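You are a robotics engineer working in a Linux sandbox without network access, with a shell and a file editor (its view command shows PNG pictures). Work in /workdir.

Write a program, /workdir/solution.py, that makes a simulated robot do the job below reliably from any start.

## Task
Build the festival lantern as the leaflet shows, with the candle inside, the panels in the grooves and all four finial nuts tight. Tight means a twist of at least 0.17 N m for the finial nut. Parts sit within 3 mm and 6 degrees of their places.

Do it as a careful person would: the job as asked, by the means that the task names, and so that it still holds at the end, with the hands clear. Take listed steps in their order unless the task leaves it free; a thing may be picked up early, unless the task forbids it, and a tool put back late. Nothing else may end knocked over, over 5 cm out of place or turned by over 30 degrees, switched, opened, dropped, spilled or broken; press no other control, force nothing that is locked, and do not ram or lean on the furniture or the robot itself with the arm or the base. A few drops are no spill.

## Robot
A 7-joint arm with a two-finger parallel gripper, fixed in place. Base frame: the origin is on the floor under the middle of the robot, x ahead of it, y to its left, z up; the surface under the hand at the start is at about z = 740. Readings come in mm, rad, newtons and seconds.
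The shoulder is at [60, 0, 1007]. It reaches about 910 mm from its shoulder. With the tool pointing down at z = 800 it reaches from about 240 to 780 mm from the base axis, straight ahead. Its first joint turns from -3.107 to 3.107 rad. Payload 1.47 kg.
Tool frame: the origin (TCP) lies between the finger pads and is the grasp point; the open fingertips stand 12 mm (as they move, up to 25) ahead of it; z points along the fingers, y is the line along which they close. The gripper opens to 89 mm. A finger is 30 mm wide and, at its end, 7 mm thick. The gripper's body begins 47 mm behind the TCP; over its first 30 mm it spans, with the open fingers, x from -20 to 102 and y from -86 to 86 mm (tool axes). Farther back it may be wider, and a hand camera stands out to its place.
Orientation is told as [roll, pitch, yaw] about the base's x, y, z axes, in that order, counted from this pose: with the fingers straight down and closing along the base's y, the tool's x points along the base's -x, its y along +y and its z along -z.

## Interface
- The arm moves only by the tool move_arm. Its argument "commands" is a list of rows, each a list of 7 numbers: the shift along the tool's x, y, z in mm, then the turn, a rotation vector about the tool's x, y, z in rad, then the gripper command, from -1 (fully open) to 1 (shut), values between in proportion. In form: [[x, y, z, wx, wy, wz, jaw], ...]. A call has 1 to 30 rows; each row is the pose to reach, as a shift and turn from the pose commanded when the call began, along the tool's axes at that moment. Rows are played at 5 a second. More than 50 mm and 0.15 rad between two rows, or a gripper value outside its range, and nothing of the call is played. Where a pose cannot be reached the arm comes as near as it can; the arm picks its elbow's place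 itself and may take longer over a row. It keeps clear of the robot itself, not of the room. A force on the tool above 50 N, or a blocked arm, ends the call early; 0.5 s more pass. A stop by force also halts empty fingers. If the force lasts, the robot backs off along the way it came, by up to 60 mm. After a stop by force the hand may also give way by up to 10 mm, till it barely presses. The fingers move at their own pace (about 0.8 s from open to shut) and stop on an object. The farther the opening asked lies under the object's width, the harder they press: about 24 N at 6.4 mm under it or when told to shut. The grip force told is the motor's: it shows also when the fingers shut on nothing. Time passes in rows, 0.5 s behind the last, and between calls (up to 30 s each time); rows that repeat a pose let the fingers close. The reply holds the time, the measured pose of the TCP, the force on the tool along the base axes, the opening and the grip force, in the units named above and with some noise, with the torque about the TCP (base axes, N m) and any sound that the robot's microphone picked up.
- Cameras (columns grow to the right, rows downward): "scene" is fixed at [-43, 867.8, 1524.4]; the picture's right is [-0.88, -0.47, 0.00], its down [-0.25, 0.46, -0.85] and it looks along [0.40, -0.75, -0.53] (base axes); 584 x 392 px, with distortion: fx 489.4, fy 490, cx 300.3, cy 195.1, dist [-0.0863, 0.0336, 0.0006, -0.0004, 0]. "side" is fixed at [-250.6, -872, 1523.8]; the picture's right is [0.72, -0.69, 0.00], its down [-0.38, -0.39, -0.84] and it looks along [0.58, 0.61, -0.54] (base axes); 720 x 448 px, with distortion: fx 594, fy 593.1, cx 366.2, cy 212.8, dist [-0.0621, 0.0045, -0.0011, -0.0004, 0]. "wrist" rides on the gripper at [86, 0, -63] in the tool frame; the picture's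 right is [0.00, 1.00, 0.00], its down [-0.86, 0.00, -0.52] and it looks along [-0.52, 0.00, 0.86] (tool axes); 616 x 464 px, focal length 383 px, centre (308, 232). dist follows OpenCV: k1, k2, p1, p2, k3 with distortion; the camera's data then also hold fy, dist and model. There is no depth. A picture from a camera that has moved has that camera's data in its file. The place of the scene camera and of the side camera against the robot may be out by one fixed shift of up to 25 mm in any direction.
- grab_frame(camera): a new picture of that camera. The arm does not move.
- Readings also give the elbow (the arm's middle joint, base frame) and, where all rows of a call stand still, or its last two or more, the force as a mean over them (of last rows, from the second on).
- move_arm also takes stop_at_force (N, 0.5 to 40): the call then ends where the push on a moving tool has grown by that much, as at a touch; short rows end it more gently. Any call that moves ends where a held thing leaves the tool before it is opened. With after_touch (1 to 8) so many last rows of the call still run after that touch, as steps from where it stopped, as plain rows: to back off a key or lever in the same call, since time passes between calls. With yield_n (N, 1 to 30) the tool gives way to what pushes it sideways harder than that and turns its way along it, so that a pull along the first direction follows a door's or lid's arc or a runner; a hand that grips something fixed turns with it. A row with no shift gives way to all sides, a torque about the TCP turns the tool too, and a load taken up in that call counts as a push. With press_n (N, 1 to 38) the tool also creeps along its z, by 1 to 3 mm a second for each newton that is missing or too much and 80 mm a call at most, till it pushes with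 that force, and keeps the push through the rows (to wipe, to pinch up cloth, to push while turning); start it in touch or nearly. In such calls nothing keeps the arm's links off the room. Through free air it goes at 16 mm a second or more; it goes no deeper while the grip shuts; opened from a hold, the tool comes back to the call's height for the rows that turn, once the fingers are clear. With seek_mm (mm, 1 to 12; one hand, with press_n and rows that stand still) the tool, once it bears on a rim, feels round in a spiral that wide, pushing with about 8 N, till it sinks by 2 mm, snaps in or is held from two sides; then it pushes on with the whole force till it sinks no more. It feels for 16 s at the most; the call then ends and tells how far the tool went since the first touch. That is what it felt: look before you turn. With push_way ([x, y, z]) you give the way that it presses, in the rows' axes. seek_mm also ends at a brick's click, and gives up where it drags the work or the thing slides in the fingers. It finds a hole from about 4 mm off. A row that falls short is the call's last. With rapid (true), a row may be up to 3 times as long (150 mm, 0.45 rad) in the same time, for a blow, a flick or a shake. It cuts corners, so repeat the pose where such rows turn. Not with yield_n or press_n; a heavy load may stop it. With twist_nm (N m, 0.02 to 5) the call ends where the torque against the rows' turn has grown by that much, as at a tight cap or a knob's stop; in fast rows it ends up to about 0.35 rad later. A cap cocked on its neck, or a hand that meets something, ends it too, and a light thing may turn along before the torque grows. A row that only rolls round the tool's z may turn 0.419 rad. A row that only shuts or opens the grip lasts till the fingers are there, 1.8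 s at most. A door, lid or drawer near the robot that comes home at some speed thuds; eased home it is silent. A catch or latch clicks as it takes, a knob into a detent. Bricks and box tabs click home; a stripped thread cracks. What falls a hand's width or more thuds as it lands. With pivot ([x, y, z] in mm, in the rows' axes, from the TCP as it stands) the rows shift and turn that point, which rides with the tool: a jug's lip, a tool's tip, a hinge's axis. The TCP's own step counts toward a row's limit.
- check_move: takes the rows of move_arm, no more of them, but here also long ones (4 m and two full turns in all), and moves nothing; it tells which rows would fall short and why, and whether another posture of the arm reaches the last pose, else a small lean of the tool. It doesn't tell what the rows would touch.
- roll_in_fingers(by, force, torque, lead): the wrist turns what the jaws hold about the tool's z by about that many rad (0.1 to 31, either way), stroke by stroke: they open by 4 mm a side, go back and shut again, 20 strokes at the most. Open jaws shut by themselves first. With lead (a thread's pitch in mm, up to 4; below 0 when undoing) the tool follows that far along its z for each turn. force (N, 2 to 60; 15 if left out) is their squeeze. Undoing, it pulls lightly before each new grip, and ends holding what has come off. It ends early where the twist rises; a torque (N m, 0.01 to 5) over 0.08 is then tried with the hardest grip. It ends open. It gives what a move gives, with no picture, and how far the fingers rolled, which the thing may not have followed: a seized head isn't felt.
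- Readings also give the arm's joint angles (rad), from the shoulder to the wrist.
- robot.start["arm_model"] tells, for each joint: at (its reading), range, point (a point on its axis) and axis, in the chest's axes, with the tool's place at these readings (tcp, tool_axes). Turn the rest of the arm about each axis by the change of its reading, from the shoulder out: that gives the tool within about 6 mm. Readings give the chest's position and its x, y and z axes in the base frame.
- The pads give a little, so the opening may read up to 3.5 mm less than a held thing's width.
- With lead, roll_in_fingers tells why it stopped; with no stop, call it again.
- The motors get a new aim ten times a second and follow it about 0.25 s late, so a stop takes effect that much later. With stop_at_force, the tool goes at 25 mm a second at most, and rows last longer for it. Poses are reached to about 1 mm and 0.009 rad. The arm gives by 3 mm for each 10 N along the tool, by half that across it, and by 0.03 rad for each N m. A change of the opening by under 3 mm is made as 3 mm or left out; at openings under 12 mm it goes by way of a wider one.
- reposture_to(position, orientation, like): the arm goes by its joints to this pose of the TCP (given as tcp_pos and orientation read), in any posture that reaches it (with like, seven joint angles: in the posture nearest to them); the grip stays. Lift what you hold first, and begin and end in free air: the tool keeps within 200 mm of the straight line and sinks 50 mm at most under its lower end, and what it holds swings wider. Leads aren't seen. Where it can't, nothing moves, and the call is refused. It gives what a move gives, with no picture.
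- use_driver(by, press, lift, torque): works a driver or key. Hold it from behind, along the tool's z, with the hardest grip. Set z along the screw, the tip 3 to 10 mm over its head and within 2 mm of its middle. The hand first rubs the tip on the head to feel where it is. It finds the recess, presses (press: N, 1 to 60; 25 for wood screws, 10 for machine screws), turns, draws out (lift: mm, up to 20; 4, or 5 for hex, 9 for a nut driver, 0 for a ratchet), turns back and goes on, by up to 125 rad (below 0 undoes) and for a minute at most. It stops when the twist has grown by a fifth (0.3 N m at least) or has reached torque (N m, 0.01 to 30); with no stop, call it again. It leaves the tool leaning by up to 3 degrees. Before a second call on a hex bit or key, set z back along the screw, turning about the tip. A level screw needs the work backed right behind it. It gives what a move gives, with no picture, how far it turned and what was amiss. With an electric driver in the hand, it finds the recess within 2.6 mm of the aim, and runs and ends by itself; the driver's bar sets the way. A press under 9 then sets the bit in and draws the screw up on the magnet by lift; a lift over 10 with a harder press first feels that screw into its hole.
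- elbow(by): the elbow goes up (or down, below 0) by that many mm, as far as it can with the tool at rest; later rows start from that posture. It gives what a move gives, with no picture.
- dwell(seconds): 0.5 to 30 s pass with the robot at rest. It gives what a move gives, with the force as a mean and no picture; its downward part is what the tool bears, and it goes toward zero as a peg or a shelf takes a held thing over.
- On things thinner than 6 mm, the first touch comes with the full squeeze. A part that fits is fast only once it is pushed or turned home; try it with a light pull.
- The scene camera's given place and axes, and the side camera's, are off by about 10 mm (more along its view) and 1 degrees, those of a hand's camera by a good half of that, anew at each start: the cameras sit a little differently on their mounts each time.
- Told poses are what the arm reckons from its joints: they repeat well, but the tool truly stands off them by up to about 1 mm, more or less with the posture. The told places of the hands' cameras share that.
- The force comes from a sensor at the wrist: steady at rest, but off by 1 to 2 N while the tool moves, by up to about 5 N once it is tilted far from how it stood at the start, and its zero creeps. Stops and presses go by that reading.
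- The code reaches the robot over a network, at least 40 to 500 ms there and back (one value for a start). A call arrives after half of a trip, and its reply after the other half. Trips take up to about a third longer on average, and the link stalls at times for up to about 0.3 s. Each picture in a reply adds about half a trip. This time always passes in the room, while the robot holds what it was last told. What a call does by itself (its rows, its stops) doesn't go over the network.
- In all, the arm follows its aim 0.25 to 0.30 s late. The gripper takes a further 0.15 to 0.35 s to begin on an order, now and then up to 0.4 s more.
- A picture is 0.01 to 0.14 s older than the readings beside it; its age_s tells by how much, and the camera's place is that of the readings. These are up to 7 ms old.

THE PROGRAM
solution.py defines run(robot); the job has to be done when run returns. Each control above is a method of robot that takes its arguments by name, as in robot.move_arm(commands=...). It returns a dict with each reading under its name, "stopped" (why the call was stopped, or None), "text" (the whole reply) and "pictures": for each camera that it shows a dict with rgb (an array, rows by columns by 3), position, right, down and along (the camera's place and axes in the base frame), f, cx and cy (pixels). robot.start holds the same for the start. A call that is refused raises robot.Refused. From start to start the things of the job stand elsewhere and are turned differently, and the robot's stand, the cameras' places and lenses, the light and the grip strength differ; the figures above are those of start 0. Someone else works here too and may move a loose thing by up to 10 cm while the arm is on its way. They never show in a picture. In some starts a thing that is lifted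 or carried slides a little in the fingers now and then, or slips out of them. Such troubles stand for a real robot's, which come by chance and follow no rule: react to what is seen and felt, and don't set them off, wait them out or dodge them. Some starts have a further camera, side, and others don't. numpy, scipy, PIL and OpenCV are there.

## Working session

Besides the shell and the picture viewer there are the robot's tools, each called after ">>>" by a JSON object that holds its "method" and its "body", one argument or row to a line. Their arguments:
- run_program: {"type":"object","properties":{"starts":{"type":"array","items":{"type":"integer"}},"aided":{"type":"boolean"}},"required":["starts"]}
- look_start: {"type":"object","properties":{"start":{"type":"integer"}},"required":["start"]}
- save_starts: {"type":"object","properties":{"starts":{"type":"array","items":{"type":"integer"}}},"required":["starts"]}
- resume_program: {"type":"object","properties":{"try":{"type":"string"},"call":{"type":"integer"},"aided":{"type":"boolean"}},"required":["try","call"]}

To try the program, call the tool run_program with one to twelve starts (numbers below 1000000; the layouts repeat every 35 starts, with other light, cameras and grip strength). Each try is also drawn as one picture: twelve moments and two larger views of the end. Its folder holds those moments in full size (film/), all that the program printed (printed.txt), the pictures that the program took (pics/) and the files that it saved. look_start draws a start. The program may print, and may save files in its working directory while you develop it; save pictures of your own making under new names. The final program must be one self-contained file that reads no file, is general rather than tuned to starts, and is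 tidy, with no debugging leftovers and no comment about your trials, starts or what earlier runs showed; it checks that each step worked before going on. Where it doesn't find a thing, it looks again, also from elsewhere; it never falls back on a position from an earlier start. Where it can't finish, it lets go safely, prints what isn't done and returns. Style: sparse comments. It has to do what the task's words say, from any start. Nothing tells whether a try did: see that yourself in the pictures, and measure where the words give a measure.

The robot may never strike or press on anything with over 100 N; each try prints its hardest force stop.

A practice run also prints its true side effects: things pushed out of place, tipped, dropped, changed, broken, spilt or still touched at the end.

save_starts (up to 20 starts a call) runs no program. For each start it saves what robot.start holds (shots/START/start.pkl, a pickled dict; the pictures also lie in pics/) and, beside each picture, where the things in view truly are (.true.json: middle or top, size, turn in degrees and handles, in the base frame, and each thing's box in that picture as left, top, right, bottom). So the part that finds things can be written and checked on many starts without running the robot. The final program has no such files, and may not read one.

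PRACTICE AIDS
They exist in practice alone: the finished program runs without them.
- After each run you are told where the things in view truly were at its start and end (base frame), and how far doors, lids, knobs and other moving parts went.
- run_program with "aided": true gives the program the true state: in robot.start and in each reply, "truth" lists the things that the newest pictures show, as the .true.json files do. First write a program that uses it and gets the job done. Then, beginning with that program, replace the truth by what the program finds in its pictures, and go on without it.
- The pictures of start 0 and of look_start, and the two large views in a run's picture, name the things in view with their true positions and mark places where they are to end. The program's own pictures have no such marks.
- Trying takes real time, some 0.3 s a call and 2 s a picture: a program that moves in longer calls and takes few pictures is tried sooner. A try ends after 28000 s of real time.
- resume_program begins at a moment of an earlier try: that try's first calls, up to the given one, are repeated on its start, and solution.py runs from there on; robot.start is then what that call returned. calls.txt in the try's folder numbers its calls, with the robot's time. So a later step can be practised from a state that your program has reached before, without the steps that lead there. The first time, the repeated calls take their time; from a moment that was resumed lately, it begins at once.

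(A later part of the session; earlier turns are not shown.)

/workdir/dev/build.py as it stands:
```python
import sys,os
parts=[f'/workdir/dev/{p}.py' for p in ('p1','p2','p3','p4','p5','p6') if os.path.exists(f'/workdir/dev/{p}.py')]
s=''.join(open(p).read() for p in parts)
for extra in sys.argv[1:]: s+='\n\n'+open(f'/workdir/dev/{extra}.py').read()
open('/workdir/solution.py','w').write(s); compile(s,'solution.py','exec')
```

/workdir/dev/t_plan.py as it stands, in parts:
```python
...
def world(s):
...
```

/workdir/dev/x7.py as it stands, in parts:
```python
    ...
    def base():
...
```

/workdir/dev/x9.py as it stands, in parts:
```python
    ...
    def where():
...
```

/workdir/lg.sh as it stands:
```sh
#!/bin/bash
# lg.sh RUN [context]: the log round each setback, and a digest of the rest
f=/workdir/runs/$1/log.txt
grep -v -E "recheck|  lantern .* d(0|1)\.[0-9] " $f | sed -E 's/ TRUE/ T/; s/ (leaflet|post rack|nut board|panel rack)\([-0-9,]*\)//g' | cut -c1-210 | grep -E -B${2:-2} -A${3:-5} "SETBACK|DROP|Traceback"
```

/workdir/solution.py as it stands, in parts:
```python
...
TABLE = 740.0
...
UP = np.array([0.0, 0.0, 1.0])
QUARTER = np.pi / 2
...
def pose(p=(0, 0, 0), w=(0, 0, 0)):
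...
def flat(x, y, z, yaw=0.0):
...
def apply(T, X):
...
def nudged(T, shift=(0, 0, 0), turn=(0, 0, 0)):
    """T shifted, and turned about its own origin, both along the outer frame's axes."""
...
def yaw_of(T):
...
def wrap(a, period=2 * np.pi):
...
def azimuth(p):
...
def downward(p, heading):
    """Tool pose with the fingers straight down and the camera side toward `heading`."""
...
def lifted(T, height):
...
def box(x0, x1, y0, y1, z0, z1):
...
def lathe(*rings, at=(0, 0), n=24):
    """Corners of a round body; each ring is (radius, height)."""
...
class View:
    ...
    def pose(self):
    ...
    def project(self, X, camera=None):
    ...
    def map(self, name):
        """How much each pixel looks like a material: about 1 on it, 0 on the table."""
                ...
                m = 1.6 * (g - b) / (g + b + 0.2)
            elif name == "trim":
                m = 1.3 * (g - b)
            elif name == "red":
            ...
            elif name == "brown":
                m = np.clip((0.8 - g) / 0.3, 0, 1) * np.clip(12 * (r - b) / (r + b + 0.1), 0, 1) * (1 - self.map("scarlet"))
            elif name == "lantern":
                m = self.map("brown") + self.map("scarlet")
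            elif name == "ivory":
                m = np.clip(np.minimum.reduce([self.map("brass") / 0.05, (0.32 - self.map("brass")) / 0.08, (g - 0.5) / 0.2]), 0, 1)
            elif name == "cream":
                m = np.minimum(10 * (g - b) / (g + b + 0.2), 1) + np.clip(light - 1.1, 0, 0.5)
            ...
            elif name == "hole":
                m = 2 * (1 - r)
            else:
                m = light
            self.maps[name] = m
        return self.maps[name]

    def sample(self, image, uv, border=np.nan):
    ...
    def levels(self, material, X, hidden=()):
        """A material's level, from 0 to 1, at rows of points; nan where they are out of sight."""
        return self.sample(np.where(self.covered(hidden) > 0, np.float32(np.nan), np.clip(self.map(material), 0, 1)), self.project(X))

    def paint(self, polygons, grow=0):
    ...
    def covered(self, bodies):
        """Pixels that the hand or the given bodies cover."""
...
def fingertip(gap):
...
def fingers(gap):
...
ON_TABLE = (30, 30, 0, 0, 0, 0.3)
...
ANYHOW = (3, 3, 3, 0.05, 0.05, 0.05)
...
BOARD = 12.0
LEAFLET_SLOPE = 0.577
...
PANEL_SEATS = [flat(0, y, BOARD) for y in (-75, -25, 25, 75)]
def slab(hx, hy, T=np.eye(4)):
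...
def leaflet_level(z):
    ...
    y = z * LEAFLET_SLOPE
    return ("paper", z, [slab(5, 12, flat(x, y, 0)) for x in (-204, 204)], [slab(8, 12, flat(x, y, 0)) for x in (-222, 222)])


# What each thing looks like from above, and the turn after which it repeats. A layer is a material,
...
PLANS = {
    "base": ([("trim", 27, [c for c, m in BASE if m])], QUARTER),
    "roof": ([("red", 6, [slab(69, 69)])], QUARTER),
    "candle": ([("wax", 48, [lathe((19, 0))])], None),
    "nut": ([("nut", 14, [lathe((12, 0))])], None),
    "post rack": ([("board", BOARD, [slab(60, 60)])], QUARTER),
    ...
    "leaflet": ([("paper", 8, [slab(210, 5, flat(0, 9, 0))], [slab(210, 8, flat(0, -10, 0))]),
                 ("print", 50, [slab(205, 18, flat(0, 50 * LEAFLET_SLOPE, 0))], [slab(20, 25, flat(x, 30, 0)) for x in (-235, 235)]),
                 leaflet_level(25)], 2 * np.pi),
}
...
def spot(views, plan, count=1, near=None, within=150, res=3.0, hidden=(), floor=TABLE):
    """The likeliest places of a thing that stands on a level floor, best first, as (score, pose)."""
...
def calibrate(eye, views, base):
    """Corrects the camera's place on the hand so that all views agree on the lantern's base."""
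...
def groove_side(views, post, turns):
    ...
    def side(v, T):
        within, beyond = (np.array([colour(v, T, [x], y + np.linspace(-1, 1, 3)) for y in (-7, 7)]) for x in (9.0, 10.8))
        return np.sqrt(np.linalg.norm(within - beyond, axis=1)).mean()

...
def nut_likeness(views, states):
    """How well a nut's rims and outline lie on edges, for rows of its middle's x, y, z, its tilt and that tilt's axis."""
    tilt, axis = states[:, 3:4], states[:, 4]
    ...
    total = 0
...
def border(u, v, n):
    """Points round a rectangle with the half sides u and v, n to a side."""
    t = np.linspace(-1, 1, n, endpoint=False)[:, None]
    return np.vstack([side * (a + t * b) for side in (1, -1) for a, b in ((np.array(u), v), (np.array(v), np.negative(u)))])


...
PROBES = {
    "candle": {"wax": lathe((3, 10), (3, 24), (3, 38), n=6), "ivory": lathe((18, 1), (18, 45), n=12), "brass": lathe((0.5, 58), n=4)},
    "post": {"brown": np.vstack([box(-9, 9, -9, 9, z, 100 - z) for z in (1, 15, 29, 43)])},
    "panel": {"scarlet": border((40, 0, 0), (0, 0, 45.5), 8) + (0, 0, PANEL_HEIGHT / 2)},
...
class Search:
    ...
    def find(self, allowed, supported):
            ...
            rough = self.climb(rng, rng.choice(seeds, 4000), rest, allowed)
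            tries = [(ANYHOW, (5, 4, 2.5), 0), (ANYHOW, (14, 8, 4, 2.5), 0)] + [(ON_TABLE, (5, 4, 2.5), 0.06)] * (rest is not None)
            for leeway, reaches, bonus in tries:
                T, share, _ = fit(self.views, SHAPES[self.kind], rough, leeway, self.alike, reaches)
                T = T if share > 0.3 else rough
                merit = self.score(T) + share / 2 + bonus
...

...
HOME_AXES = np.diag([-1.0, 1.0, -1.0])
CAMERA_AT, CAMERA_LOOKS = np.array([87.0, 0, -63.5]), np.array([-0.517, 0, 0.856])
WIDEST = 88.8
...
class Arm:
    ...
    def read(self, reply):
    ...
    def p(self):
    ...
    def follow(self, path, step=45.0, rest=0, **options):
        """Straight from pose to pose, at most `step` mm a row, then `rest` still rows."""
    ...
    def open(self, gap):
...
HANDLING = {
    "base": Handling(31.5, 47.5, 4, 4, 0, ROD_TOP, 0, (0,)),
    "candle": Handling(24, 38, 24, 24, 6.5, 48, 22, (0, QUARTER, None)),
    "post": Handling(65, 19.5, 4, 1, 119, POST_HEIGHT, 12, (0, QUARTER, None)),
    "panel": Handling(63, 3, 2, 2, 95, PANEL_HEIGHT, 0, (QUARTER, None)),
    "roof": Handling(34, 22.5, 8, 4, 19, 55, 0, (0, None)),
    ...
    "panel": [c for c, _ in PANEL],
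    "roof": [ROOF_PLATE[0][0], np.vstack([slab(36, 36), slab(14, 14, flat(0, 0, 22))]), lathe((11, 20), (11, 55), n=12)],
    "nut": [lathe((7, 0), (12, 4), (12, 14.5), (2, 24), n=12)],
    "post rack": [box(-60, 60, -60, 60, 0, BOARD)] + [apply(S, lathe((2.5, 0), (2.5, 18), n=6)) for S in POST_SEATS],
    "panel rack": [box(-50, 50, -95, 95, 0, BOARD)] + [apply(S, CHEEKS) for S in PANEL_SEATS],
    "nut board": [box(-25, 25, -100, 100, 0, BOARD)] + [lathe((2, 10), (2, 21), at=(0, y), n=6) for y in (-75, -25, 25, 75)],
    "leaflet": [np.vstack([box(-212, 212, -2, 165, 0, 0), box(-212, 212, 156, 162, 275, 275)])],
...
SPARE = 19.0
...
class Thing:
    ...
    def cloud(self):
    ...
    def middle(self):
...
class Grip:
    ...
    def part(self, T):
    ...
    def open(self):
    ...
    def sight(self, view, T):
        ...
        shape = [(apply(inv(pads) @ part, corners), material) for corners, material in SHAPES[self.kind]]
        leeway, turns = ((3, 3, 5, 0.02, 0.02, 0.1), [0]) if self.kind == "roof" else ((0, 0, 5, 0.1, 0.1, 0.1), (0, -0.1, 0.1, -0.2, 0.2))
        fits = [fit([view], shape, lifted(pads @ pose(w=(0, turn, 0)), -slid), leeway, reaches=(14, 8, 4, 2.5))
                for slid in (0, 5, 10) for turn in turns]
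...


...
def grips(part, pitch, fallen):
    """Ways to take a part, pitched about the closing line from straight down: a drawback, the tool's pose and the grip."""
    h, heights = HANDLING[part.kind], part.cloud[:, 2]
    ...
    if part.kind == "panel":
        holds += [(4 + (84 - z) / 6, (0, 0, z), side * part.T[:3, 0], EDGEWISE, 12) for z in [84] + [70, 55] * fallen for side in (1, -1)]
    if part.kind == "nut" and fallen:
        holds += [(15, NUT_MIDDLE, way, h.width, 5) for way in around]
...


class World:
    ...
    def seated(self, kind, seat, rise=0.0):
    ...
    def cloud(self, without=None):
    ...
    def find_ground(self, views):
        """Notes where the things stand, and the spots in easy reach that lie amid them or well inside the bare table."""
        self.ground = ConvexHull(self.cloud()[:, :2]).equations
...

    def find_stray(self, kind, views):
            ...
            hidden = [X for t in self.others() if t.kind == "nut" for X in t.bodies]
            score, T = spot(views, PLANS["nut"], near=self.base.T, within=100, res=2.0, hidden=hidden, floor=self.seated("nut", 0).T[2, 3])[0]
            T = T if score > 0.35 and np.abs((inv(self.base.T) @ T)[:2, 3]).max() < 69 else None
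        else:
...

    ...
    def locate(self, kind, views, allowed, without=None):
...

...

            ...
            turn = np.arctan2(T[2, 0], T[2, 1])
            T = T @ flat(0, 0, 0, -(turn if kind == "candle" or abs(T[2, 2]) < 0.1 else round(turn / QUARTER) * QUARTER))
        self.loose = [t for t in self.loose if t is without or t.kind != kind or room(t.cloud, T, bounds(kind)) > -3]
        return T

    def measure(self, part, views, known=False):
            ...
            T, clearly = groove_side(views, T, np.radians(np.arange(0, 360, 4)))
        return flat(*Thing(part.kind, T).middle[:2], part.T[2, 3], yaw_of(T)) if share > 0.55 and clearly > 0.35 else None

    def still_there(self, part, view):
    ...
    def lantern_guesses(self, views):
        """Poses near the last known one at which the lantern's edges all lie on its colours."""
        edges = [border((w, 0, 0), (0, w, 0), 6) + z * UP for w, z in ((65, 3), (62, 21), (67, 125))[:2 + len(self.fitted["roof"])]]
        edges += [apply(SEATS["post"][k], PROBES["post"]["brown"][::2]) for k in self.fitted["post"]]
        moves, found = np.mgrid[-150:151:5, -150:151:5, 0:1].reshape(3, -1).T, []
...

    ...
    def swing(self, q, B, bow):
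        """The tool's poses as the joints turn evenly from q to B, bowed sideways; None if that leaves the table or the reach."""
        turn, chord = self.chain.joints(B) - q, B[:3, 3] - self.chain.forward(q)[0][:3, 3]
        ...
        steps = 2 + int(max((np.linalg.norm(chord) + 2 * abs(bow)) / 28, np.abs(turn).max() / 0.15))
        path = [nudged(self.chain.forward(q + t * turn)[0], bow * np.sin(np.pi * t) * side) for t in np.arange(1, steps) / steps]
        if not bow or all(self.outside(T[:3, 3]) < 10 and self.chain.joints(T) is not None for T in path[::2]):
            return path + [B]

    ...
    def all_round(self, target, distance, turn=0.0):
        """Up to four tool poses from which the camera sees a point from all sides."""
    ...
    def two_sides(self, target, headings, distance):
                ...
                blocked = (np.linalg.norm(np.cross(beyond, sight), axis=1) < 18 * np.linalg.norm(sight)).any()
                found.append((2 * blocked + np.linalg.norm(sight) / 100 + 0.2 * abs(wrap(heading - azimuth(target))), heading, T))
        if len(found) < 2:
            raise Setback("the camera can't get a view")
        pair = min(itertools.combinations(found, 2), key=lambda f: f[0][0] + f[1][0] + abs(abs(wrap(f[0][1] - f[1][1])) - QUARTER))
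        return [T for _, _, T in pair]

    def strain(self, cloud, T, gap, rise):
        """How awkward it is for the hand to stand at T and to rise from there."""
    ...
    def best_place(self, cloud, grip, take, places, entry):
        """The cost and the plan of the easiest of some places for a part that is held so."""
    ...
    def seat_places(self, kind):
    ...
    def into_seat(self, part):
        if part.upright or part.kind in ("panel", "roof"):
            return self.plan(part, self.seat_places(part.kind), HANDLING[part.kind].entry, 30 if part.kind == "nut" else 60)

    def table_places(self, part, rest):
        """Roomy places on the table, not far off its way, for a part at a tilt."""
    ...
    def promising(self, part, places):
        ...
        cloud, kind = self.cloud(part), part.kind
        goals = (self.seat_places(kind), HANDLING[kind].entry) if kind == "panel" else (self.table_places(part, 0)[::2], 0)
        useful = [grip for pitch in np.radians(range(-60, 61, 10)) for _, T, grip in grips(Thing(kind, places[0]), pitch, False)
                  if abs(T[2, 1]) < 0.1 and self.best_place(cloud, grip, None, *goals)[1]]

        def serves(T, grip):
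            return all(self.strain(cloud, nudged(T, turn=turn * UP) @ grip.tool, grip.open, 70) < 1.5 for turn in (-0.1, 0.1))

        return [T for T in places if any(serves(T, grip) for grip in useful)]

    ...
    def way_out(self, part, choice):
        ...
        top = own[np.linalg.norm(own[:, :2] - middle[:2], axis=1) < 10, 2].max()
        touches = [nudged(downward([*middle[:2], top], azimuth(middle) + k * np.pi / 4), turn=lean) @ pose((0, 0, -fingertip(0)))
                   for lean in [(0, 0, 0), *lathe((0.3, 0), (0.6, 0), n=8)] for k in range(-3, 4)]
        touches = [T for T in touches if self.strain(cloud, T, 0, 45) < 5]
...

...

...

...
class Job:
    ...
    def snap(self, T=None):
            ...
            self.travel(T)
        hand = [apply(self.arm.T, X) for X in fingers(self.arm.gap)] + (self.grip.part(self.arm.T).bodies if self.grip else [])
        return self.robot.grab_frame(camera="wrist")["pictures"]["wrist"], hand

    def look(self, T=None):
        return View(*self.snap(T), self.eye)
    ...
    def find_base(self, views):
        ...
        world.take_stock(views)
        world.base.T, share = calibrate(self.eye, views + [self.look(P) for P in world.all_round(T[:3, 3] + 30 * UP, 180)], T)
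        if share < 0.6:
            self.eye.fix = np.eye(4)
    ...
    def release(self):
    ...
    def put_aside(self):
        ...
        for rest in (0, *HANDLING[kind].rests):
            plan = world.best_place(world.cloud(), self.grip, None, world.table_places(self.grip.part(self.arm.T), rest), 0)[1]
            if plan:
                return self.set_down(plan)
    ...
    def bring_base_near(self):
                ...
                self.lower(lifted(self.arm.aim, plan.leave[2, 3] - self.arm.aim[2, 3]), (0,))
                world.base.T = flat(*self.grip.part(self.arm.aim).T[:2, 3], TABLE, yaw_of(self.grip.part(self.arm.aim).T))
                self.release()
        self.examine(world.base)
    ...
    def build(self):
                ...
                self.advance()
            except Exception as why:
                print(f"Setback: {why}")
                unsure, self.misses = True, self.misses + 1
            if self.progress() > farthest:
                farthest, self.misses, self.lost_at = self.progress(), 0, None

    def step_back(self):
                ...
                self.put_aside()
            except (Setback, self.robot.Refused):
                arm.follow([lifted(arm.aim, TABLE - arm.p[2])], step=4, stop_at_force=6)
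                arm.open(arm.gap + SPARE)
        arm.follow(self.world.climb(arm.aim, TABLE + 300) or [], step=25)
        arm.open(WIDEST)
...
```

```bash
cd /workdir; mkdir -p dev/old/p028; cp dev/p[1-6].py dev/old/p028/; cat > /tmp/tidy.py <<'E'
def sub(p,a,b):
    f=f'/workdir/dev/{p}.py'; s=open(f).read()
    assert s.count(a)==1,(p,a,s.count(a)); open(f,'w').write(s.replace(a,b))
sub('p4','CAMERA_AT, CAMERA_LOOKS = np.array([87.0, 0, -63.5]), np.array([-0.517, 0, 0.856])','CAMERA_AT = np.array([87.0, 0, -63.5])')
# p2
sub('p2','''                m = np.clip((0.8 - g) / 0.3, 0, 1) * np.clip(12 * (r - b) / (r + b + 0.1), 0, 1) * (1 - self.map("scarlet"))
''','''                m = np.clip((0.8 - g) / 0.3, 0, 1) * np.clip(12 * (r - b) / (r + b + 0.1), 0, 1)
                m *= 1 - self.map("scarlet")
''')
sub('p2','''                m = np.clip(np.minimum.reduce([self.map("brass") / 0.05, (0.32 - self.map("brass")) / 0.08, (g - 0.5) / 0.2]), 0, 1)
''','''                m = np.minimum(self.map("brass") / 0.05, (0.32 - self.map("brass")) / 0.08)
                m = np.clip(np.minimum(m, (g - 0.5) / 0.2), 0, 1)
''')
sub('p2','''                m = 2 * (1 - r)
            else:
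                m = light
''','''                m = 2 * (1 - r)
''')
sub('p2','''        return self.sample(np.where(self.covered(hidden) > 0, np.float32(np.nan), np.clip(self.map(material), 0, 1)), self.project(X))
''','''        image = np.where(self.covered(hidden) > 0, np.float32(np.nan), np.clip(self.map(material), 0, 1))
        return self.sample(image, self.project(X))
''')
# p3
sub('p3','''    return ("paper", z, [slab(5, 12, flat(x, y, 0)) for x in (-204, 204)], [slab(8, 12, flat(x, y, 0)) for x in (-222, 222)])
''','''    return ("paper", z, [slab(5, 12, flat(x, y, 0)) for x in (-204, 204)],
            [slab(8, 12, flat(x, y, 0)) for x in (-222, 222)])
''')
sub('p3','''[slab(205, 18, flat(0, 50 * LEAFLET_SLOPE, 0))], [slab(20''','''[slab(205, 18, flat(0, 50 * LEAFLET_SLOPE, 0))],
                  [slab(20''')
sub('p3','''for y in (-7, 7)]) for x in (9.0, 10.8))''','''for y in (-7, 7)])
                          for x in (9.0, 10.8))''')
sub('p3','''"""How well a nut's rims and outline lie on edges, for rows of its middle's x, y, z, its tilt and that tilt's axis."""''','''"""How well a nut's rims and outline lie on edges. A state is its middle's x, y, z, a tilt and that tilt's axis."""''')
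sub('p3','''    t = np.linspace(-1, 1, n, endpoint=False)[:, None]
    return np.vstack([side * (a + t * b) for side in (1, -1) for a, b in ((np.array(u), v), (np.array(v), np.negative(u)))])
''','''    u, v, t = np.array(u), np.array(v), np.linspace(-1, 1, n, endpoint=False)[:, None]
    return np.vstack([side * (a + t * b) for side in (1, -1) for a, b in ((u, v), (v, -u))])
''')
sub('p3','''"ivory": lathe((18, 1), (18, 45), n=12), "brass"''','''"ivory": lathe((18, 1), (18, 45), n=12),
               "brass"''')
sub('p3','''            tries = [(ANYHOW, (5, 4, 2.5), 0), (ANYHOW, (14, 8, 4, 2.5), 0)] + [(ON_TABLE, (5, 4, 2.5), 0.06)] * (rest is not None)
''','''            tries = [(ANYHOW, (5, 4, 2.5), 0), (ANYHOW, (14, 8, 4, 2.5), 0)]
            if rest is not None:
                tries.append((ON_TABLE, (5, 4, 2.5), 0.06))
''')
# p5
sub('p5','''slab(14, 14, flat(0, 0, 22))]), lathe((11''','''slab(14, 14, flat(0, 0, 22))]),
             lathe((11''')
sub('p5','''[box(-25, 25, -100, 100, 0, BOARD)] + [lathe((2, 10), (2, 21), at=(0, y), n=6) for y in (-75, -25, 25, 75)],''','''[box(-25, 25, -100, 100, 0, BOARD)] + [apply(S, lathe((2, -2), (2, 9), n=6)) for S in PANEL_SEATS],''')
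sub('p5','''        leeway, turns = ((3, 3, 5, 0.02, 0.02, 0.1), [0]) if self.kind == "roof" else ((0, 0, 5, 0.1, 0.1, 0.1), (0, -0.1, 0.1, -0.2, 0.2))
''','''        leeway, turns = {"roof": ((3, 3, 5, 0.02, 0.02, 0.1), [0]),
                         "panel": ((0, 0, 5, 0.1, 0.1, 0.1), [0, -0.1, 0.1, -0.2, 0.2])}[self.kind]
''')
sub('p5','''"""Ways to take a part, pitched about the closing line from straight down: a drawback, the tool's pose and the grip."""''','''"""Ways to take a part, pitched about the closing line from straight down, as (drawback, tool pose, grip)."""''')
sub('p5','''EDGEWISE, 12) for z in [84]''','''EDGEWISE, 12)
                  for z in [84]''')
sub('p5','''"""Notes where the things stand, and the spots in easy reach that lie amid them or well inside the bare table."""''','''"""Notes where the things stand, and the spots in easy reach amid them or well inside the bare table."""''')
sub('p5','''            score, T = spot(views, PLANS["nut"], near=self.base.T, within=100, res=2.0, hidden=hidden, floor=self.seated("nut", 0).T[2, 3])[0]
''','''            roof = self.seated("nut", 0).T[2, 3]
            score, T = spot(views, PLANS["nut"], near=self.base.T, within=100, res=2.0, hidden=hidden, floor=roof)[0]
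''')
sub('p5','''            T = T @ flat(0, 0, 0, -(turn if kind == "candle" or abs(T[2, 2]) < 0.1 else round(turn / QUARTER) * QUARTER))
''','''            if kind == "post" and abs(T[2, 2]) >= 0.1:
                turn = round(turn / QUARTER) * QUARTER
            T = T @ flat(0, 0, 0, -turn)
''')
sub('p5','''        return flat(*Thing(part.kind, T).middle[:2], part.T[2, 3], yaw_of(T)) if share > 0.55 and clearly > 0.35 else None
''','''        if share <= 0.55 or clearly <= 0.35:
            return None
        return flat(*Thing(part.kind, T).middle[:2], part.T[2, 3], yaw_of(T))
''')
sub('p5','''        edges = [border((w, 0, 0), (0, w, 0), 6) + z * UP for w, z in ((65, 3), (62, 21), (67, 125))[:2 + len(self.fitted["roof"])]]
''','''        squares = [(65, 3), (62, 21)] + [(67, 125)] * len(self.fitted["roof"])
        edges = [border((w, 0, 0), (0, w, 0), 6) + z * UP for w, z in squares]
''')
sub('p5','''"""The tool's poses as the joints turn evenly from q to B, bowed sideways; None if that leaves the table or the reach."""''','''"""The tool's poses as the joints turn evenly from q to B, bowed sideways; None if off the table or too far."""''')
sub('p5','''bow * np.sin(np.pi * t) * side) for t in np.arange(1, steps) / steps]''','''bow * np.sin(np.pi * t) * side)
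                for t in np.arange(1, steps) / steps]''')
sub('p5','''                found.append((2 * blocked + np.linalg.norm(sight) / 100 + 0.2 * abs(wrap(heading - azimuth(target))), heading, T))
''','''                drawback = 2 * blocked + np.linalg.norm(sight) / 100 + 0.2 * abs(wrap(heading - azimuth(target)))
                found.append((drawback, heading, T))
''')
sub('p5','''itertools.combinations(found, 2), key=lambda f''','''itertools.combinations(found, 2),
                   key=lambda f''')
sub('p5','''            return self.plan(part, self.seat_places(part.kind), HANDLING[part.kind].entry, 30 if part.kind == "nut" else 60)
''','''            steepest = 30 if part.kind == "nut" else 60
            return self.plan(part, self.seat_places(part.kind), HANDLING[part.kind].entry, steepest)
''')
sub('p5','''        goals = (self.seat_places(kind), HANDLING[kind].entry) if kind == "panel" else (self.table_places(part, 0)[::2], 0)
        useful = [grip for pitch in np.radians(range(-60, 61, 10)) for _, T, grip in grips(Thing(kind, places[0]), pitch, False)
''','''        if kind == "panel":
            goals = self.seat_places(kind), HANDLING[kind].entry
        else:
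            goals = self.table_places(part, 0)[::2], 0
        useful = [grip for pitch in np.radians(range(-60, 61, 10))
                  for _, T, grip in grips(Thing(kind, places[0]), pitch, False)
''')
sub('p5','''            return all(self.strain(cloud, nudged(T, turn=turn * UP) @ grip.tool, grip.open, 70) < 1.5 for turn in (-0.1, 0.1))
''','''            return all(self.strain(cloud, nudged(T, turn=turn * UP) @ grip.tool, grip.open, 70) < 1.5
                       for turn in (-0.1, 0.1))
''')
sub('p5','''        touches = [nudged(downward([*middle[:2], top], azimuth(middle) + k * np.pi / 4), turn=lean) @ pose((0, 0, -fingertip(0)))
''','''        behind = pose((0, 0, -fingertip(0)))
        touches = [nudged(downward([*middle[:2], top], azimuth(middle) + k * np.pi / 4), turn=lean) @ behind
''')
# p6
sub('p6','''        hand = [apply(self.arm.T, X) for X in fingers(self.arm.gap)] + (self.grip.part(self.arm.T).bodies if self.grip else [])
''','''        hand = [apply(self.arm.T, X) for X in fingers(self.arm.gap)]
        if self.grip:
            hand += self.grip.part(self.arm.T).bodies
''')
sub('p6','''        world.base.T, share = calibrate(self.eye, views + [self.look(P) for P in world.all_round(T[:3, 3] + 30 * UP, 180)], T)
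''','''        close = [self.look(P) for P in world.all_round(T[:3, 3] + 30 * UP, 180)]
        world.base.T, share = calibrate(self.eye, views + close, T)
''')
sub('p6','''            plan = world.best_place(world.cloud(), self.grip, None, world.table_places(self.grip.part(self.arm.T), rest), 0)[1]
''','''            places = world.table_places(self.grip.part(self.arm.T), rest)
            plan = world.best_place(world.cloud(), self.grip, None, places, 0)[1]
''')
sub('p6','''                world.base.T = flat(*self.grip.part(self.arm.aim).T[:2, 3], TABLE, yaw_of(self.grip.part(self.arm.aim).T))
''','''                T = self.grip.part(self.arm.aim).T
                world.base.T = flat(*T[:2, 3], TABLE, yaw_of(T))
''')
sub('p6','''            except (Setback, self.robot.Refused):
                arm.follow([lifted(arm.aim, TABLE - arm.p[2])], step=4, stop_at_force=6)
                arm.open(arm.gap + SPARE)
''','''            except Exception as why:
                print(f"Setback: {why}")
        if self.grip:
            arm.follow([lifted(arm.aim, TABLE - arm.p[2])], step=4, stop_at_force=6)
            self.release()
''')
E
python3 /tmp/tidy.py && python3 dev/build.py && awk 'length>120' solution.py; grep -n '"light"\|map(name' dev/p*.py
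```

```text
dev/p3.py:193:            return v.sample(v.map(name), uv - d, 0) - v.sample(v.map(name), uv + d, 0)
```

```bash
cd /workdir; python3 - <<'E'
f='dev/p5.py'; s=open(f).read()
a='''[box(-25, 25, -100, 100, 0, BOARD)] + [apply(S, lathe((2, -2), (2, 9), n=6)) for S in PANEL_SEATS],'''
b='''[box(-25, 25, -100, 100, 0, BOARD),
                  *(lathe((2, 10), (2, 21), at=(0, y), n=6) for y in (-75, -25, 25, 75))],'''
assert a in s; open(f,'w').write(s.replace(a,b))
E
python3 dev/build.py; cat dev/t_plan.py | head -30; timeout 500 python3 dev/t_plan.py 19 2>&1 | tail -20; cat dev/c1.py; python3 dev/build.py dbg c1
```

```text
exec(open('/workdir/dev/off.py').read())
import time
def world(s):
    st=pickle.load(open(f'/workdir/shots/{s}/start.pkl','rb')); W=World(Chain(st))
    W.base=Thing('base',tru(s,'lantern base')[0])
    for k,n in (('candle','electric candle'),('post','grooved post'),('panel','lantern panel'),('roof','lantern roof'),('nut','finial nut')):
        for T in tru(s,n):
            if k=='nut':
                x=[x for x in ALL[s] if x['name']==n and np.hypot(x['centre'][0]-T[0,3],x['centre'][1]-T[1,3])<3][0]
                if x['tilt']>20:
                    t=min(NUT_RESTS,key=lambda r:abs(r-np.radians(x['tilt'])))
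                    T=flat(T[0,3],T[1,3],TABLE,np.radians(x['yaw'])+QUARTER)@pose(w=(t,0,0)); T=nudged(T,[*(np.array(x['centre'][:2])-apply(T,(0,0,12))[:2]),TABLE-Thing('nut',T).cloud[:,2].min()])
            W.loose.append(Thing(k,T))
    for k,r in (('post','post rack'),('panel','panel rack')):
        P=[t.T for t in W.loose if t.kind==k]; c=np.mean([T[:3,3] for T in P],0)
        W.loose.append(Thing(r,flat(c[0],c[1],TABLE,yaw_of(P[0]))))
    for T in tru(s,'finial holder'): W.loose.append(Thing('nut board',T))
    W.ground=ConvexHull(W.cloud()[:,:2]).equations; G=pickle.load(open('/workdir/dev/ground.pkl','rb'))
    W.spots=np.array([[x,y,TABLE] for x in range(-250,1050,30) for y in range(-900,1000,30) if 330<radius((x,y))<675 and W.outside(np.array([x,y,0.]))<-10])
    if s in G: W.spots,W.ground=G[s][:2]; W.loose+=[Thing('leaflet',T) for T in G[s][2]]
    return W
ang=lambda T: np.degrees(np.arccos(np.clip(-T[2,2],-1,1)))
def bring(W,part,out):
    kind=part.kind
    for _ in range(5):
        P=W.into_seat(part); seat=bool(P)
        if not P: P=W.onto_table(part)
        if not P: out.append(f'{kind} NONE r{radius(part.middle):.0f} t{np.degrees(tilt_of(part.T)):.0f}'); break
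        h=HANDLING[kind]
        if W.climb(backed(P.take,30),P.take[2,3]+h.top-h.point+48) is None: out.append('NOCLIMB')
19 10s ['post p20/20 w20 e0', 'post p20/20 w20 e0', 48, -48, 3, 1, 'nut p10/10 w24 e0']
CAP=2400; MISS=4; NOSCREW=True
```

>>> {"method": "run_program", "body": {
  "starts": [54,58,60,66,69,45],
  "aided": true
}}

```text
start 54: the program ran to its end; ended at 781 s after 356 calls; force stops 0; side effects: none; picture: runs/029_start54/film.png
truly, at the start (base frame, mm): lantern base middle [439.0, 392.0, 810.0], turned -133.0 degrees; electric candle middle [344.0, 509.0, 774.0], turned 31.0 degrees; lantern roof middle [490.0, 570.0, 767.0], turned -47.0 degrees; grooved post middle [196.0, 750.0, 802.0], turned -7.0 degrees; grooved post middle [265.0, 741.0, 802.0], turned 83.0 degrees; grooved post middle [187.0, 680.0, 802.0], turned 173.0 degrees; grooved post middle [257.0, 672.0, 802.0], turned -97.0 degrees; lantern panel middle [523.0, 278.0, 799.0], turned -47.0 degrees; lantern panel middle [560.0, 312.0, 799.0], turned -47.0 degrees; lantern panel middle [597.0, 346.0, 799.0], turned -47.0 degrees; lantern panel middle [633.0, 380.0, 799.0], turned -47.0 degrees; finial nut middle [411.0, 254.0, 752.0], turned 129.0 degrees; finial nut middle [547.0, 148.0, 752.0], turned 108.0 degrees; finial nut middle [658.0, 125.0, 752.0], turned -116.0 degrees; finial nut middle [661.0, 259.0, 764.0], turned -65.0 degrees; panel holder middle [579.0, 329.0, 753.0], turned -47.0 degrees
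truly, at the end (base frame, mm): lantern base middle [438.0, 392.0, 810.0], turned -133.0 degrees; electric candle middle [438.0, 392.0, 796.0], turned 18.0 degrees; lantern roof middle [439.0, 392.0, 889.0], turned -43.0 degrees; grooved post middle [371.0, 390.0, 812.0], turned -42.0 degrees; grooved post middle [441.0, 324.0, 812.0], turned 46.0 degrees; grooved post middle [507.0, 395.0, 812.0], turned 137.0 degrees; grooved post middle [437.0, 460.0, 812.0], turned -133.0 degrees; lantern panel middle [472.0, 427.0, 814.0], turned -43.0 degrees; lantern panel middle [406.0, 357.0, 814.0], turned -43.0 degrees; lantern panel middle [474.0, 360.0, 814.0], turned 47.0 degrees; lantern panel middle [404.0, 425.0, 814.0], turned 47.0 degrees; finial nut middle [506.0, 394.0, 886.0], turned 134.0 degrees; finial nut middle [436.0, 460.0, 886.0], turned 155.0 degrees; finial nut middle [371.0, 390.0, 886.0], turned -54.0 degrees; finial nut middle [441.0, 324.0, 886.0], turned -70.0 degrees; panel holder middle [576.0, 326.0, 753.0], turned -47.0 degrees
END {'candle': 1, 'post': 4, 'panel': 4, 'roof': 1, 'nut': 4} tight 4 781s real 949s cpu 33

start 58: the program ran to its end; ended at 789 s after 402 calls; force stops 0; side effects: none; picture: runs/029_start58/film.png
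truly, at the start (base frame, mm): lantern base middle [501.0, 443.0, 810.0], turned 157.0 degrees; electric candle middle [467.0, 298.0, 774.0], turned -139.0 degrees; lantern roof middle [365.0, 670.0, 767.0], turned -128.0 degrees; grooved post middle [292.0, 549.0, 802.0], turned -60.0 degrees; grooved post middle [327.0, 489.0, 802.0], turned 30.0 degrees; grooved post middle [231.0, 514.0, 802.0], turned 120.0 degrees; grooved post middle [267.0, 453.0, 802.0], turned -150.0 degrees; lantern panel middle [599.0, 213.0, 799.0], turned -45.0 degrees; lantern panel middle [634.0, 248.0, 799.0], turned -45.0 degrees; lantern panel middle [670.0, 284.0, 799.0], turned -45.0 degrees; lantern panel middle [705.0, 319.0, 799.0], turned -45.0 degrees; finial nut middle [713.0, -3.0, 752.0], turned -62.0 degrees; finial nut middle [725.0, 145.0, 752.0], turned -70.0 degrees; finial nut middle [572.0, 163.0, 752.0], turned 36.0 degrees; finial nut middle [885.0, 193.0, 752.0], turned 140.0 degrees; panel holder middle [653.0, 267.0, 753.0], turned -45.0 degrees
truly, at the end (base frame, mm): lantern base middle [477.0, 432.0, 810.0], turned 157.0 degrees; electric candle middle [477.0, 432.0, 796.0], turned -102.0 degrees; lantern roof middle [477.0, 432.0, 889.0], turned -113.0 degrees; grooved post middle [414.0, 406.0, 812.0], turned -22.0 degrees; grooved post middle [502.0, 369.0, 812.0], turned 68.0 degrees; grooved post middle [539.0, 457.0, 812.0], turned 157.0 degrees; grooved post middle [451.0, 495.0, 812.0], turned -112.0 degrees; lantern panel middle [495.0, 476.0, 814.0], turned -23.0 degrees; lantern panel middle [458.0, 387.0, 814.0], turned -23.0 degrees; lantern panel middle [521.0, 413.0, 814.0], turned 67.0 degrees; lantern panel middle [432.0, 450.0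, 814.0], turned -113.0 degrees; finial nut middle [539.0, 458.0, 886.0], turned 30.0 degrees; finial nut middle [451.0, 494.0, 886.0], turned 58.0 degrees; finial nut middle [414.0, 406.0, 886.0], turned 40.0 degrees; finial nut middle [503.0, 369.0, 886.0], turned 153.0 degrees; leaflet middle [702.0, 550.0, 873.0], turned -43.0 degrees
END {'candle': 1, 'post': 4, 'panel': 4, 'roof': 1, 'nut': 4} tight 4 789s real 953s cpu 36

start 60: the program ran to its end; ended at 722 s after 359 calls; force stops 0; side effects: none; picture: runs/029_start60/film.png
truly, at the start (base frame, mm): lantern base middle [380.0, 433.0, 810.0], turned 43.0 degrees; electric candle middle [284.0, 649.0, 774.0], turned 141.0 degrees; lantern roof middle [328.0, 781.0, 767.0], turned 131.0 degrees; grooved post middle [113.0, 678.0, 802.0], turned -34.0 degrees; grooved post middle [171.0, 638.0, 802.0], turned 56.0 degrees; grooved post middle [73.0, 620.0, 802.0], turned 146.0 degrees; grooved post middle [131.0, 580.0, 802.0], turned -124.0 degrees; lantern panel middle [537.0, 360.0, 799.0], turned -47.0 degrees; lantern panel middle [573.0, 394.0, 799.0], turned -47.0 degrees; lantern panel middle [610.0, 428.0, 799.0], turned -47.0 degrees; lantern panel middle [646.0, 463.0, 799.0], turned -47.0 degrees; finial nut middle [454.0, 249.0, 752.0], turned -171.0 degrees; finial nut middle [593.0, 218.0, 752.0], turned -19.0 degrees; finial nut middle [582.0, 105.0, 752.0], turned -1.0 degrees; finial nut middle [715.0, 402.0, 752.0], turned 88.0 degrees
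truly, at the end (base frame, mm): lantern base middle [380.0, 433.0, 810.0], turned 43.0 degrees; electric candle middle [381.0, 433.0, 796.0], turned 109.0 degrees; lantern roof middle [381.0, 432.0, 890.0], turned 133.0 degrees; grooved post middle [312.0, 435.0, 812.0], turned -46.0 degrees; grooved post middle [378.0, 365.0, 812.0], turned 43.0 degrees; grooved post middle [448.0, 430.0, 812.0], turned 135.0 degrees; grooved post middle [383.0, 500.0, 812.0], turned -136.0 degrees; lantern panel middle [416.0, 465.0, 814.0], turned 133.0 degrees; lantern panel middle [346.0, 400.0, 814.0], turned 133.0 degrees; lantern panel middle [347.0, 467.0, 814.0], turned 43.0 degrees; lantern panel middle [414.0, 398.0, 814.0], turned 43.0 degrees; finial nut middle [382.0, 500.0, 886.0], turned -142.0 degrees; finial nut middle [448.0, 430.0, 886.0], turned 54.0 degrees; finial nut middle [378.0, 365.0, 886.0], turned 42.0 degrees; finial nut middle [312.0, 435.0, 886.0], turned 161.0 degrees; post holder middle [122.0, 629.0, 755.0], turned -34.0 degrees
END {'candle': 1, 'post': 4, 'panel': 4, 'roof': 1, 'nut': 4} tight 4 722s real 870s cpu 36

start 66: the program ran to its end; ended at 806 s after 426 calls; force stops 0; side effects: none; picture: runs/029_start66/film.png
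truly, at the start (base frame, mm): lantern base middle [627.0, 421.0, 810.0], turned 42.0 degrees; electric candle middle [250.0, 404.0, 774.0], turned 34.0 degrees; lantern roof middle [488.0, 589.0, 767.0], turned -28.0 degrees; grooved post middle [323.0, 535.0, 802.0], turned -46.0 degrees; grooved post middle [371.0, 484.0, 802.0], turned 44.0 degrees; grooved post middle [272.0, 486.0, 802.0], turned 134.0 degrees; grooved post middle [321.0, 436.0, 802.0], turned -136.0 degrees; lantern panel middle [609.0, 97.0, 799.0], turned -25.0 degrees; lantern panel middle [630.0, 142.0, 799.0], turned -25.0 degrees; lantern panel middle [651.0, 187.0, 799.0], turned -25.0 degrees; lantern panel middle [672.0, 233.0, 799.0], turned -25.0 degrees; finial nut middle [711.0, 58.0, 752.0], turned 83.0 degrees; finial nut middle [699.0, -29.0, 752.0], turned 162.0 degrees; finial nut middle [839.0, 255.0, 752.0], turned -125.0 degrees; finial nut middle [553.0, 233.0, 752.0], turned -137.0 degrees; post holder middle [322.0, 485.0, 755.0], turned -46.0 degrees
truly, at the end (base frame, mm): lantern base middle [544.0, 374.0, 810.0], turned 42.0 degrees; electric candle middle [544.0, 374.0, 796.0], turned -133.0 degrees; lantern roof middle [544.0, 373.0, 889.0], turned -48.0 degrees; grooved post middle [476.0, 377.0, 812.0], turned -47.0 degrees; grooved post middle [541.0, 306.0, 812.0], turned 43.0 degrees; grooved post middle [612.0, 371.0, 812.0], turned 132.0 degrees; grooved post middle [547.0, 442.0, 812.0], turned -138.0 degrees; lantern panel middle [580.0, 406.0, 814.0], turned -47.0 degrees; lantern panel middle [509.0, 342.0, 814.0], turned -48.0 degrees; lantern panel middle [576.0, 339.0, 814.0], turned 42.0 degrees; lantern panel middle [512.0, 409.0, 814.0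], turned 43.0 degrees; finial nut middle [611.0, 371.0, 886.0], turned 158.0 degrees; finial nut middle [547.0, 441.0, 886.0], turned -139.0 degrees; finial nut middle [541.0, 306.0, 886.0], turned -81.0 degrees; finial nut middle [476.0, 377.0, 886.0], turned 26.0 degrees; panel holder middle [640.0, 162.0, 753.0], turned -25.0 degrees
Setback: the nut has moved
END {'candle': 1, 'post': 4, 'panel': 4, 'roof': 1, 'nut': 4} tight 4 806s real 992s cpu 42

start 69: the program ran to its end; ended at 830 s after 427 calls; force stops 0; side effects: none; picture: runs/029_start69/film.png
truly, at the start (base frame, mm): lantern base middle [504.0, 457.0, 810.0], turned -153.0 degrees; electric candle middle [460.0, 311.0, 774.0], turned -112.0 degrees; lantern roof middle [339.0, 601.0, 767.0], turned 147.0 degrees; grooved post middle [176.0, 531.0, 802.0], turned -32.0 degrees; grooved post middle [235.0, 495.0, 802.0], turned 58.0 degrees; grooved post middle [139.0, 472.0, 802.0], turned 148.0 degrees; grooved post middle [198.0, 435.0, 802.0], turned -122.0 degrees; lantern panel middle [502.0, 222.0, 799.0], turned -51.0 degrees; lantern panel middle [541.0, 253.0, 799.0], turned -51.0 degrees; lantern panel middle [580.0, 284.0, 799.0], turned -51.0 degrees; lantern panel middle [619.0, 315.0, 799.0], turned -51.0 degrees; finial nut middle [456.0, 104.0, 752.0], turned 152.0 degrees; finial nut middle [634.0, 33.0, 752.0], turned -152.0 degrees; finial nut middle [668.0, 241.0, 754.0], turned 14.0 degrees; finial nut middle [776.0, 236.0, 752.0], turned 133.0 degrees; post holder middle [187.0, 483.0, 755.0], turned -32.0 degrees
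truly, at the end (base frame, mm): lantern base middle [467.0, 446.0, 810.0], turned -153.0 degrees; electric candle middle [467.0, 446.0, 796.0], turned 140.0 degrees; lantern roof middle [468.0, 447.0, 889.0], turned 117.0 degrees; grooved post middle [403.0, 467.0, 812.0], turned -63.0 degrees; grooved post middle [446.0, 382.0, 812.0], turned 26.0 degrees; grooved post middle [532.0, 425.0, 812.0], turned 117.0 degrees; grooved post middle [489.0, 511.0, 812.0], turned -153.0 degrees; lantern panel middle [511.0, 468.0, 814.0], turned 117.0 degrees; lantern panel middle [424.0, 425.0, 814.0], turned 116.0 degrees; lantern panel middle [446.0, 490.0, 814.0], turned 27.0 degrees; lantern panel middle [489.0, 404.0, 814.0], turned 27.0 degrees; finial nut middle [446.0, 381.0, 886.0], turned 178.0 degrees; finial nut middle [489.0, 510.0, 886.0], turned -97.0 degrees; finial nut middle [532.0, 424.0, 886.0], turned -118.0 degrees; finial nut middle [403.0, 467.0, 886.0], turned 99.0 degrees; post holder middle [187.0, 483.0, 755.0], turned -31.0 degrees
END {'candle': 1, 'post': 4, 'panel': 4, 'roof': 1, 'nut': 4} tight 4 830s real 1043s cpu 37

start 45: the program ran to its end; ended at 869 s after 413 calls; force stops 0; side effects: none; picture: runs/029_start45/film.png
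truly, at the start (base frame, mm): lantern base middle [445.0, 329.0, 810.0], turned 131.0 degrees; electric candle middle [228.0, 625.0, 774.0], turned 131.0 degrees; lantern roof middle [350.0, 503.0, 767.0], turned -56.0 degrees; grooved post middle [214.0, 410.0, 802.0], turned -28.0 degrees; grooved post middle [276.0, 377.0, 802.0], turned 62.0 degrees; grooved post middle [181.0, 349.0, 802.0], turned 152.0 degrees; grooved post middle [243.0, 315.0, 802.0], turned -118.0 degrees; lantern panel middle [528.0, 128.0, 799.0], turned -29.0 degrees; lantern panel middle [552.0, 172.0, 799.0], turned -29.0 degrees; lantern panel middle [577.0, 216.0, 799.0], turned -29.0 degrees; lantern panel middle [601.0, 259.0, 799.0], turned -29.0 degrees; finial nut middle [665.0, -75.0, 752.0], turned -137.0 degrees; finial nut middle [523.0, 4.0, 752.0], turned -56.0 degrees; finial nut middle [690.0, 335.0, 752.0], turned -120.0 degrees; finial nut middle [648.0, 66.0, 752.0], turned 130.0 degrees; panel holder middle [565.0, 195.0, 753.0], turned -29.0 degrees
truly, at the end (base frame, mm): lantern base middle [445.0, 329.0, 810.0], turned 131.0 degrees; electric candle middle [445.0, 329.0, 796.0], turned 102.0 degrees; lantern roof middle [445.0, 330.0, 889.0], turned -49.0 degrees; grooved post middle [377.0, 334.0, 812.0], turned -48.0 degrees; grooved post middle [441.0, 262.0, 812.0], turned 41.0 degrees; grooved post middle [513.0, 325.0, 812.0], turned 131.0 degrees; grooved post middle [450.0, 397.0, 812.0], turned -139.0 degrees; lantern panel middle [482.0, 361.0, 814.0], turned -49.0 degrees; lantern panel middle [409.0, 299.0, 814.0], turned -49.0 degrees; lantern panel middle [477.0, 294.0, 814.0], turned 41.0 degrees; lantern panel middle [413.0, 366.0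, 814.0], turned 41.0 degrees; finial nut middle [377.0, 334.0, 886.0], turned -80.0 degrees; finial nut middle [513.0, 324.0, 886.0], turned -29.0 degrees; finial nut middle [440.0, 261.0, 886.0], turned -64.0 degrees; finial nut middle [450.0, 397.0, 886.0], turned -130.0 degrees; panel holder middle [563.0, 191.0, 753.0], turned -28.0 degrees
Setback: no candle is to be seen
END {'candle': 1, 'post': 4, 'panel': 4, 'roof': 1, 'nut': 4} tight 4 868s real 1039s cpu 41
```

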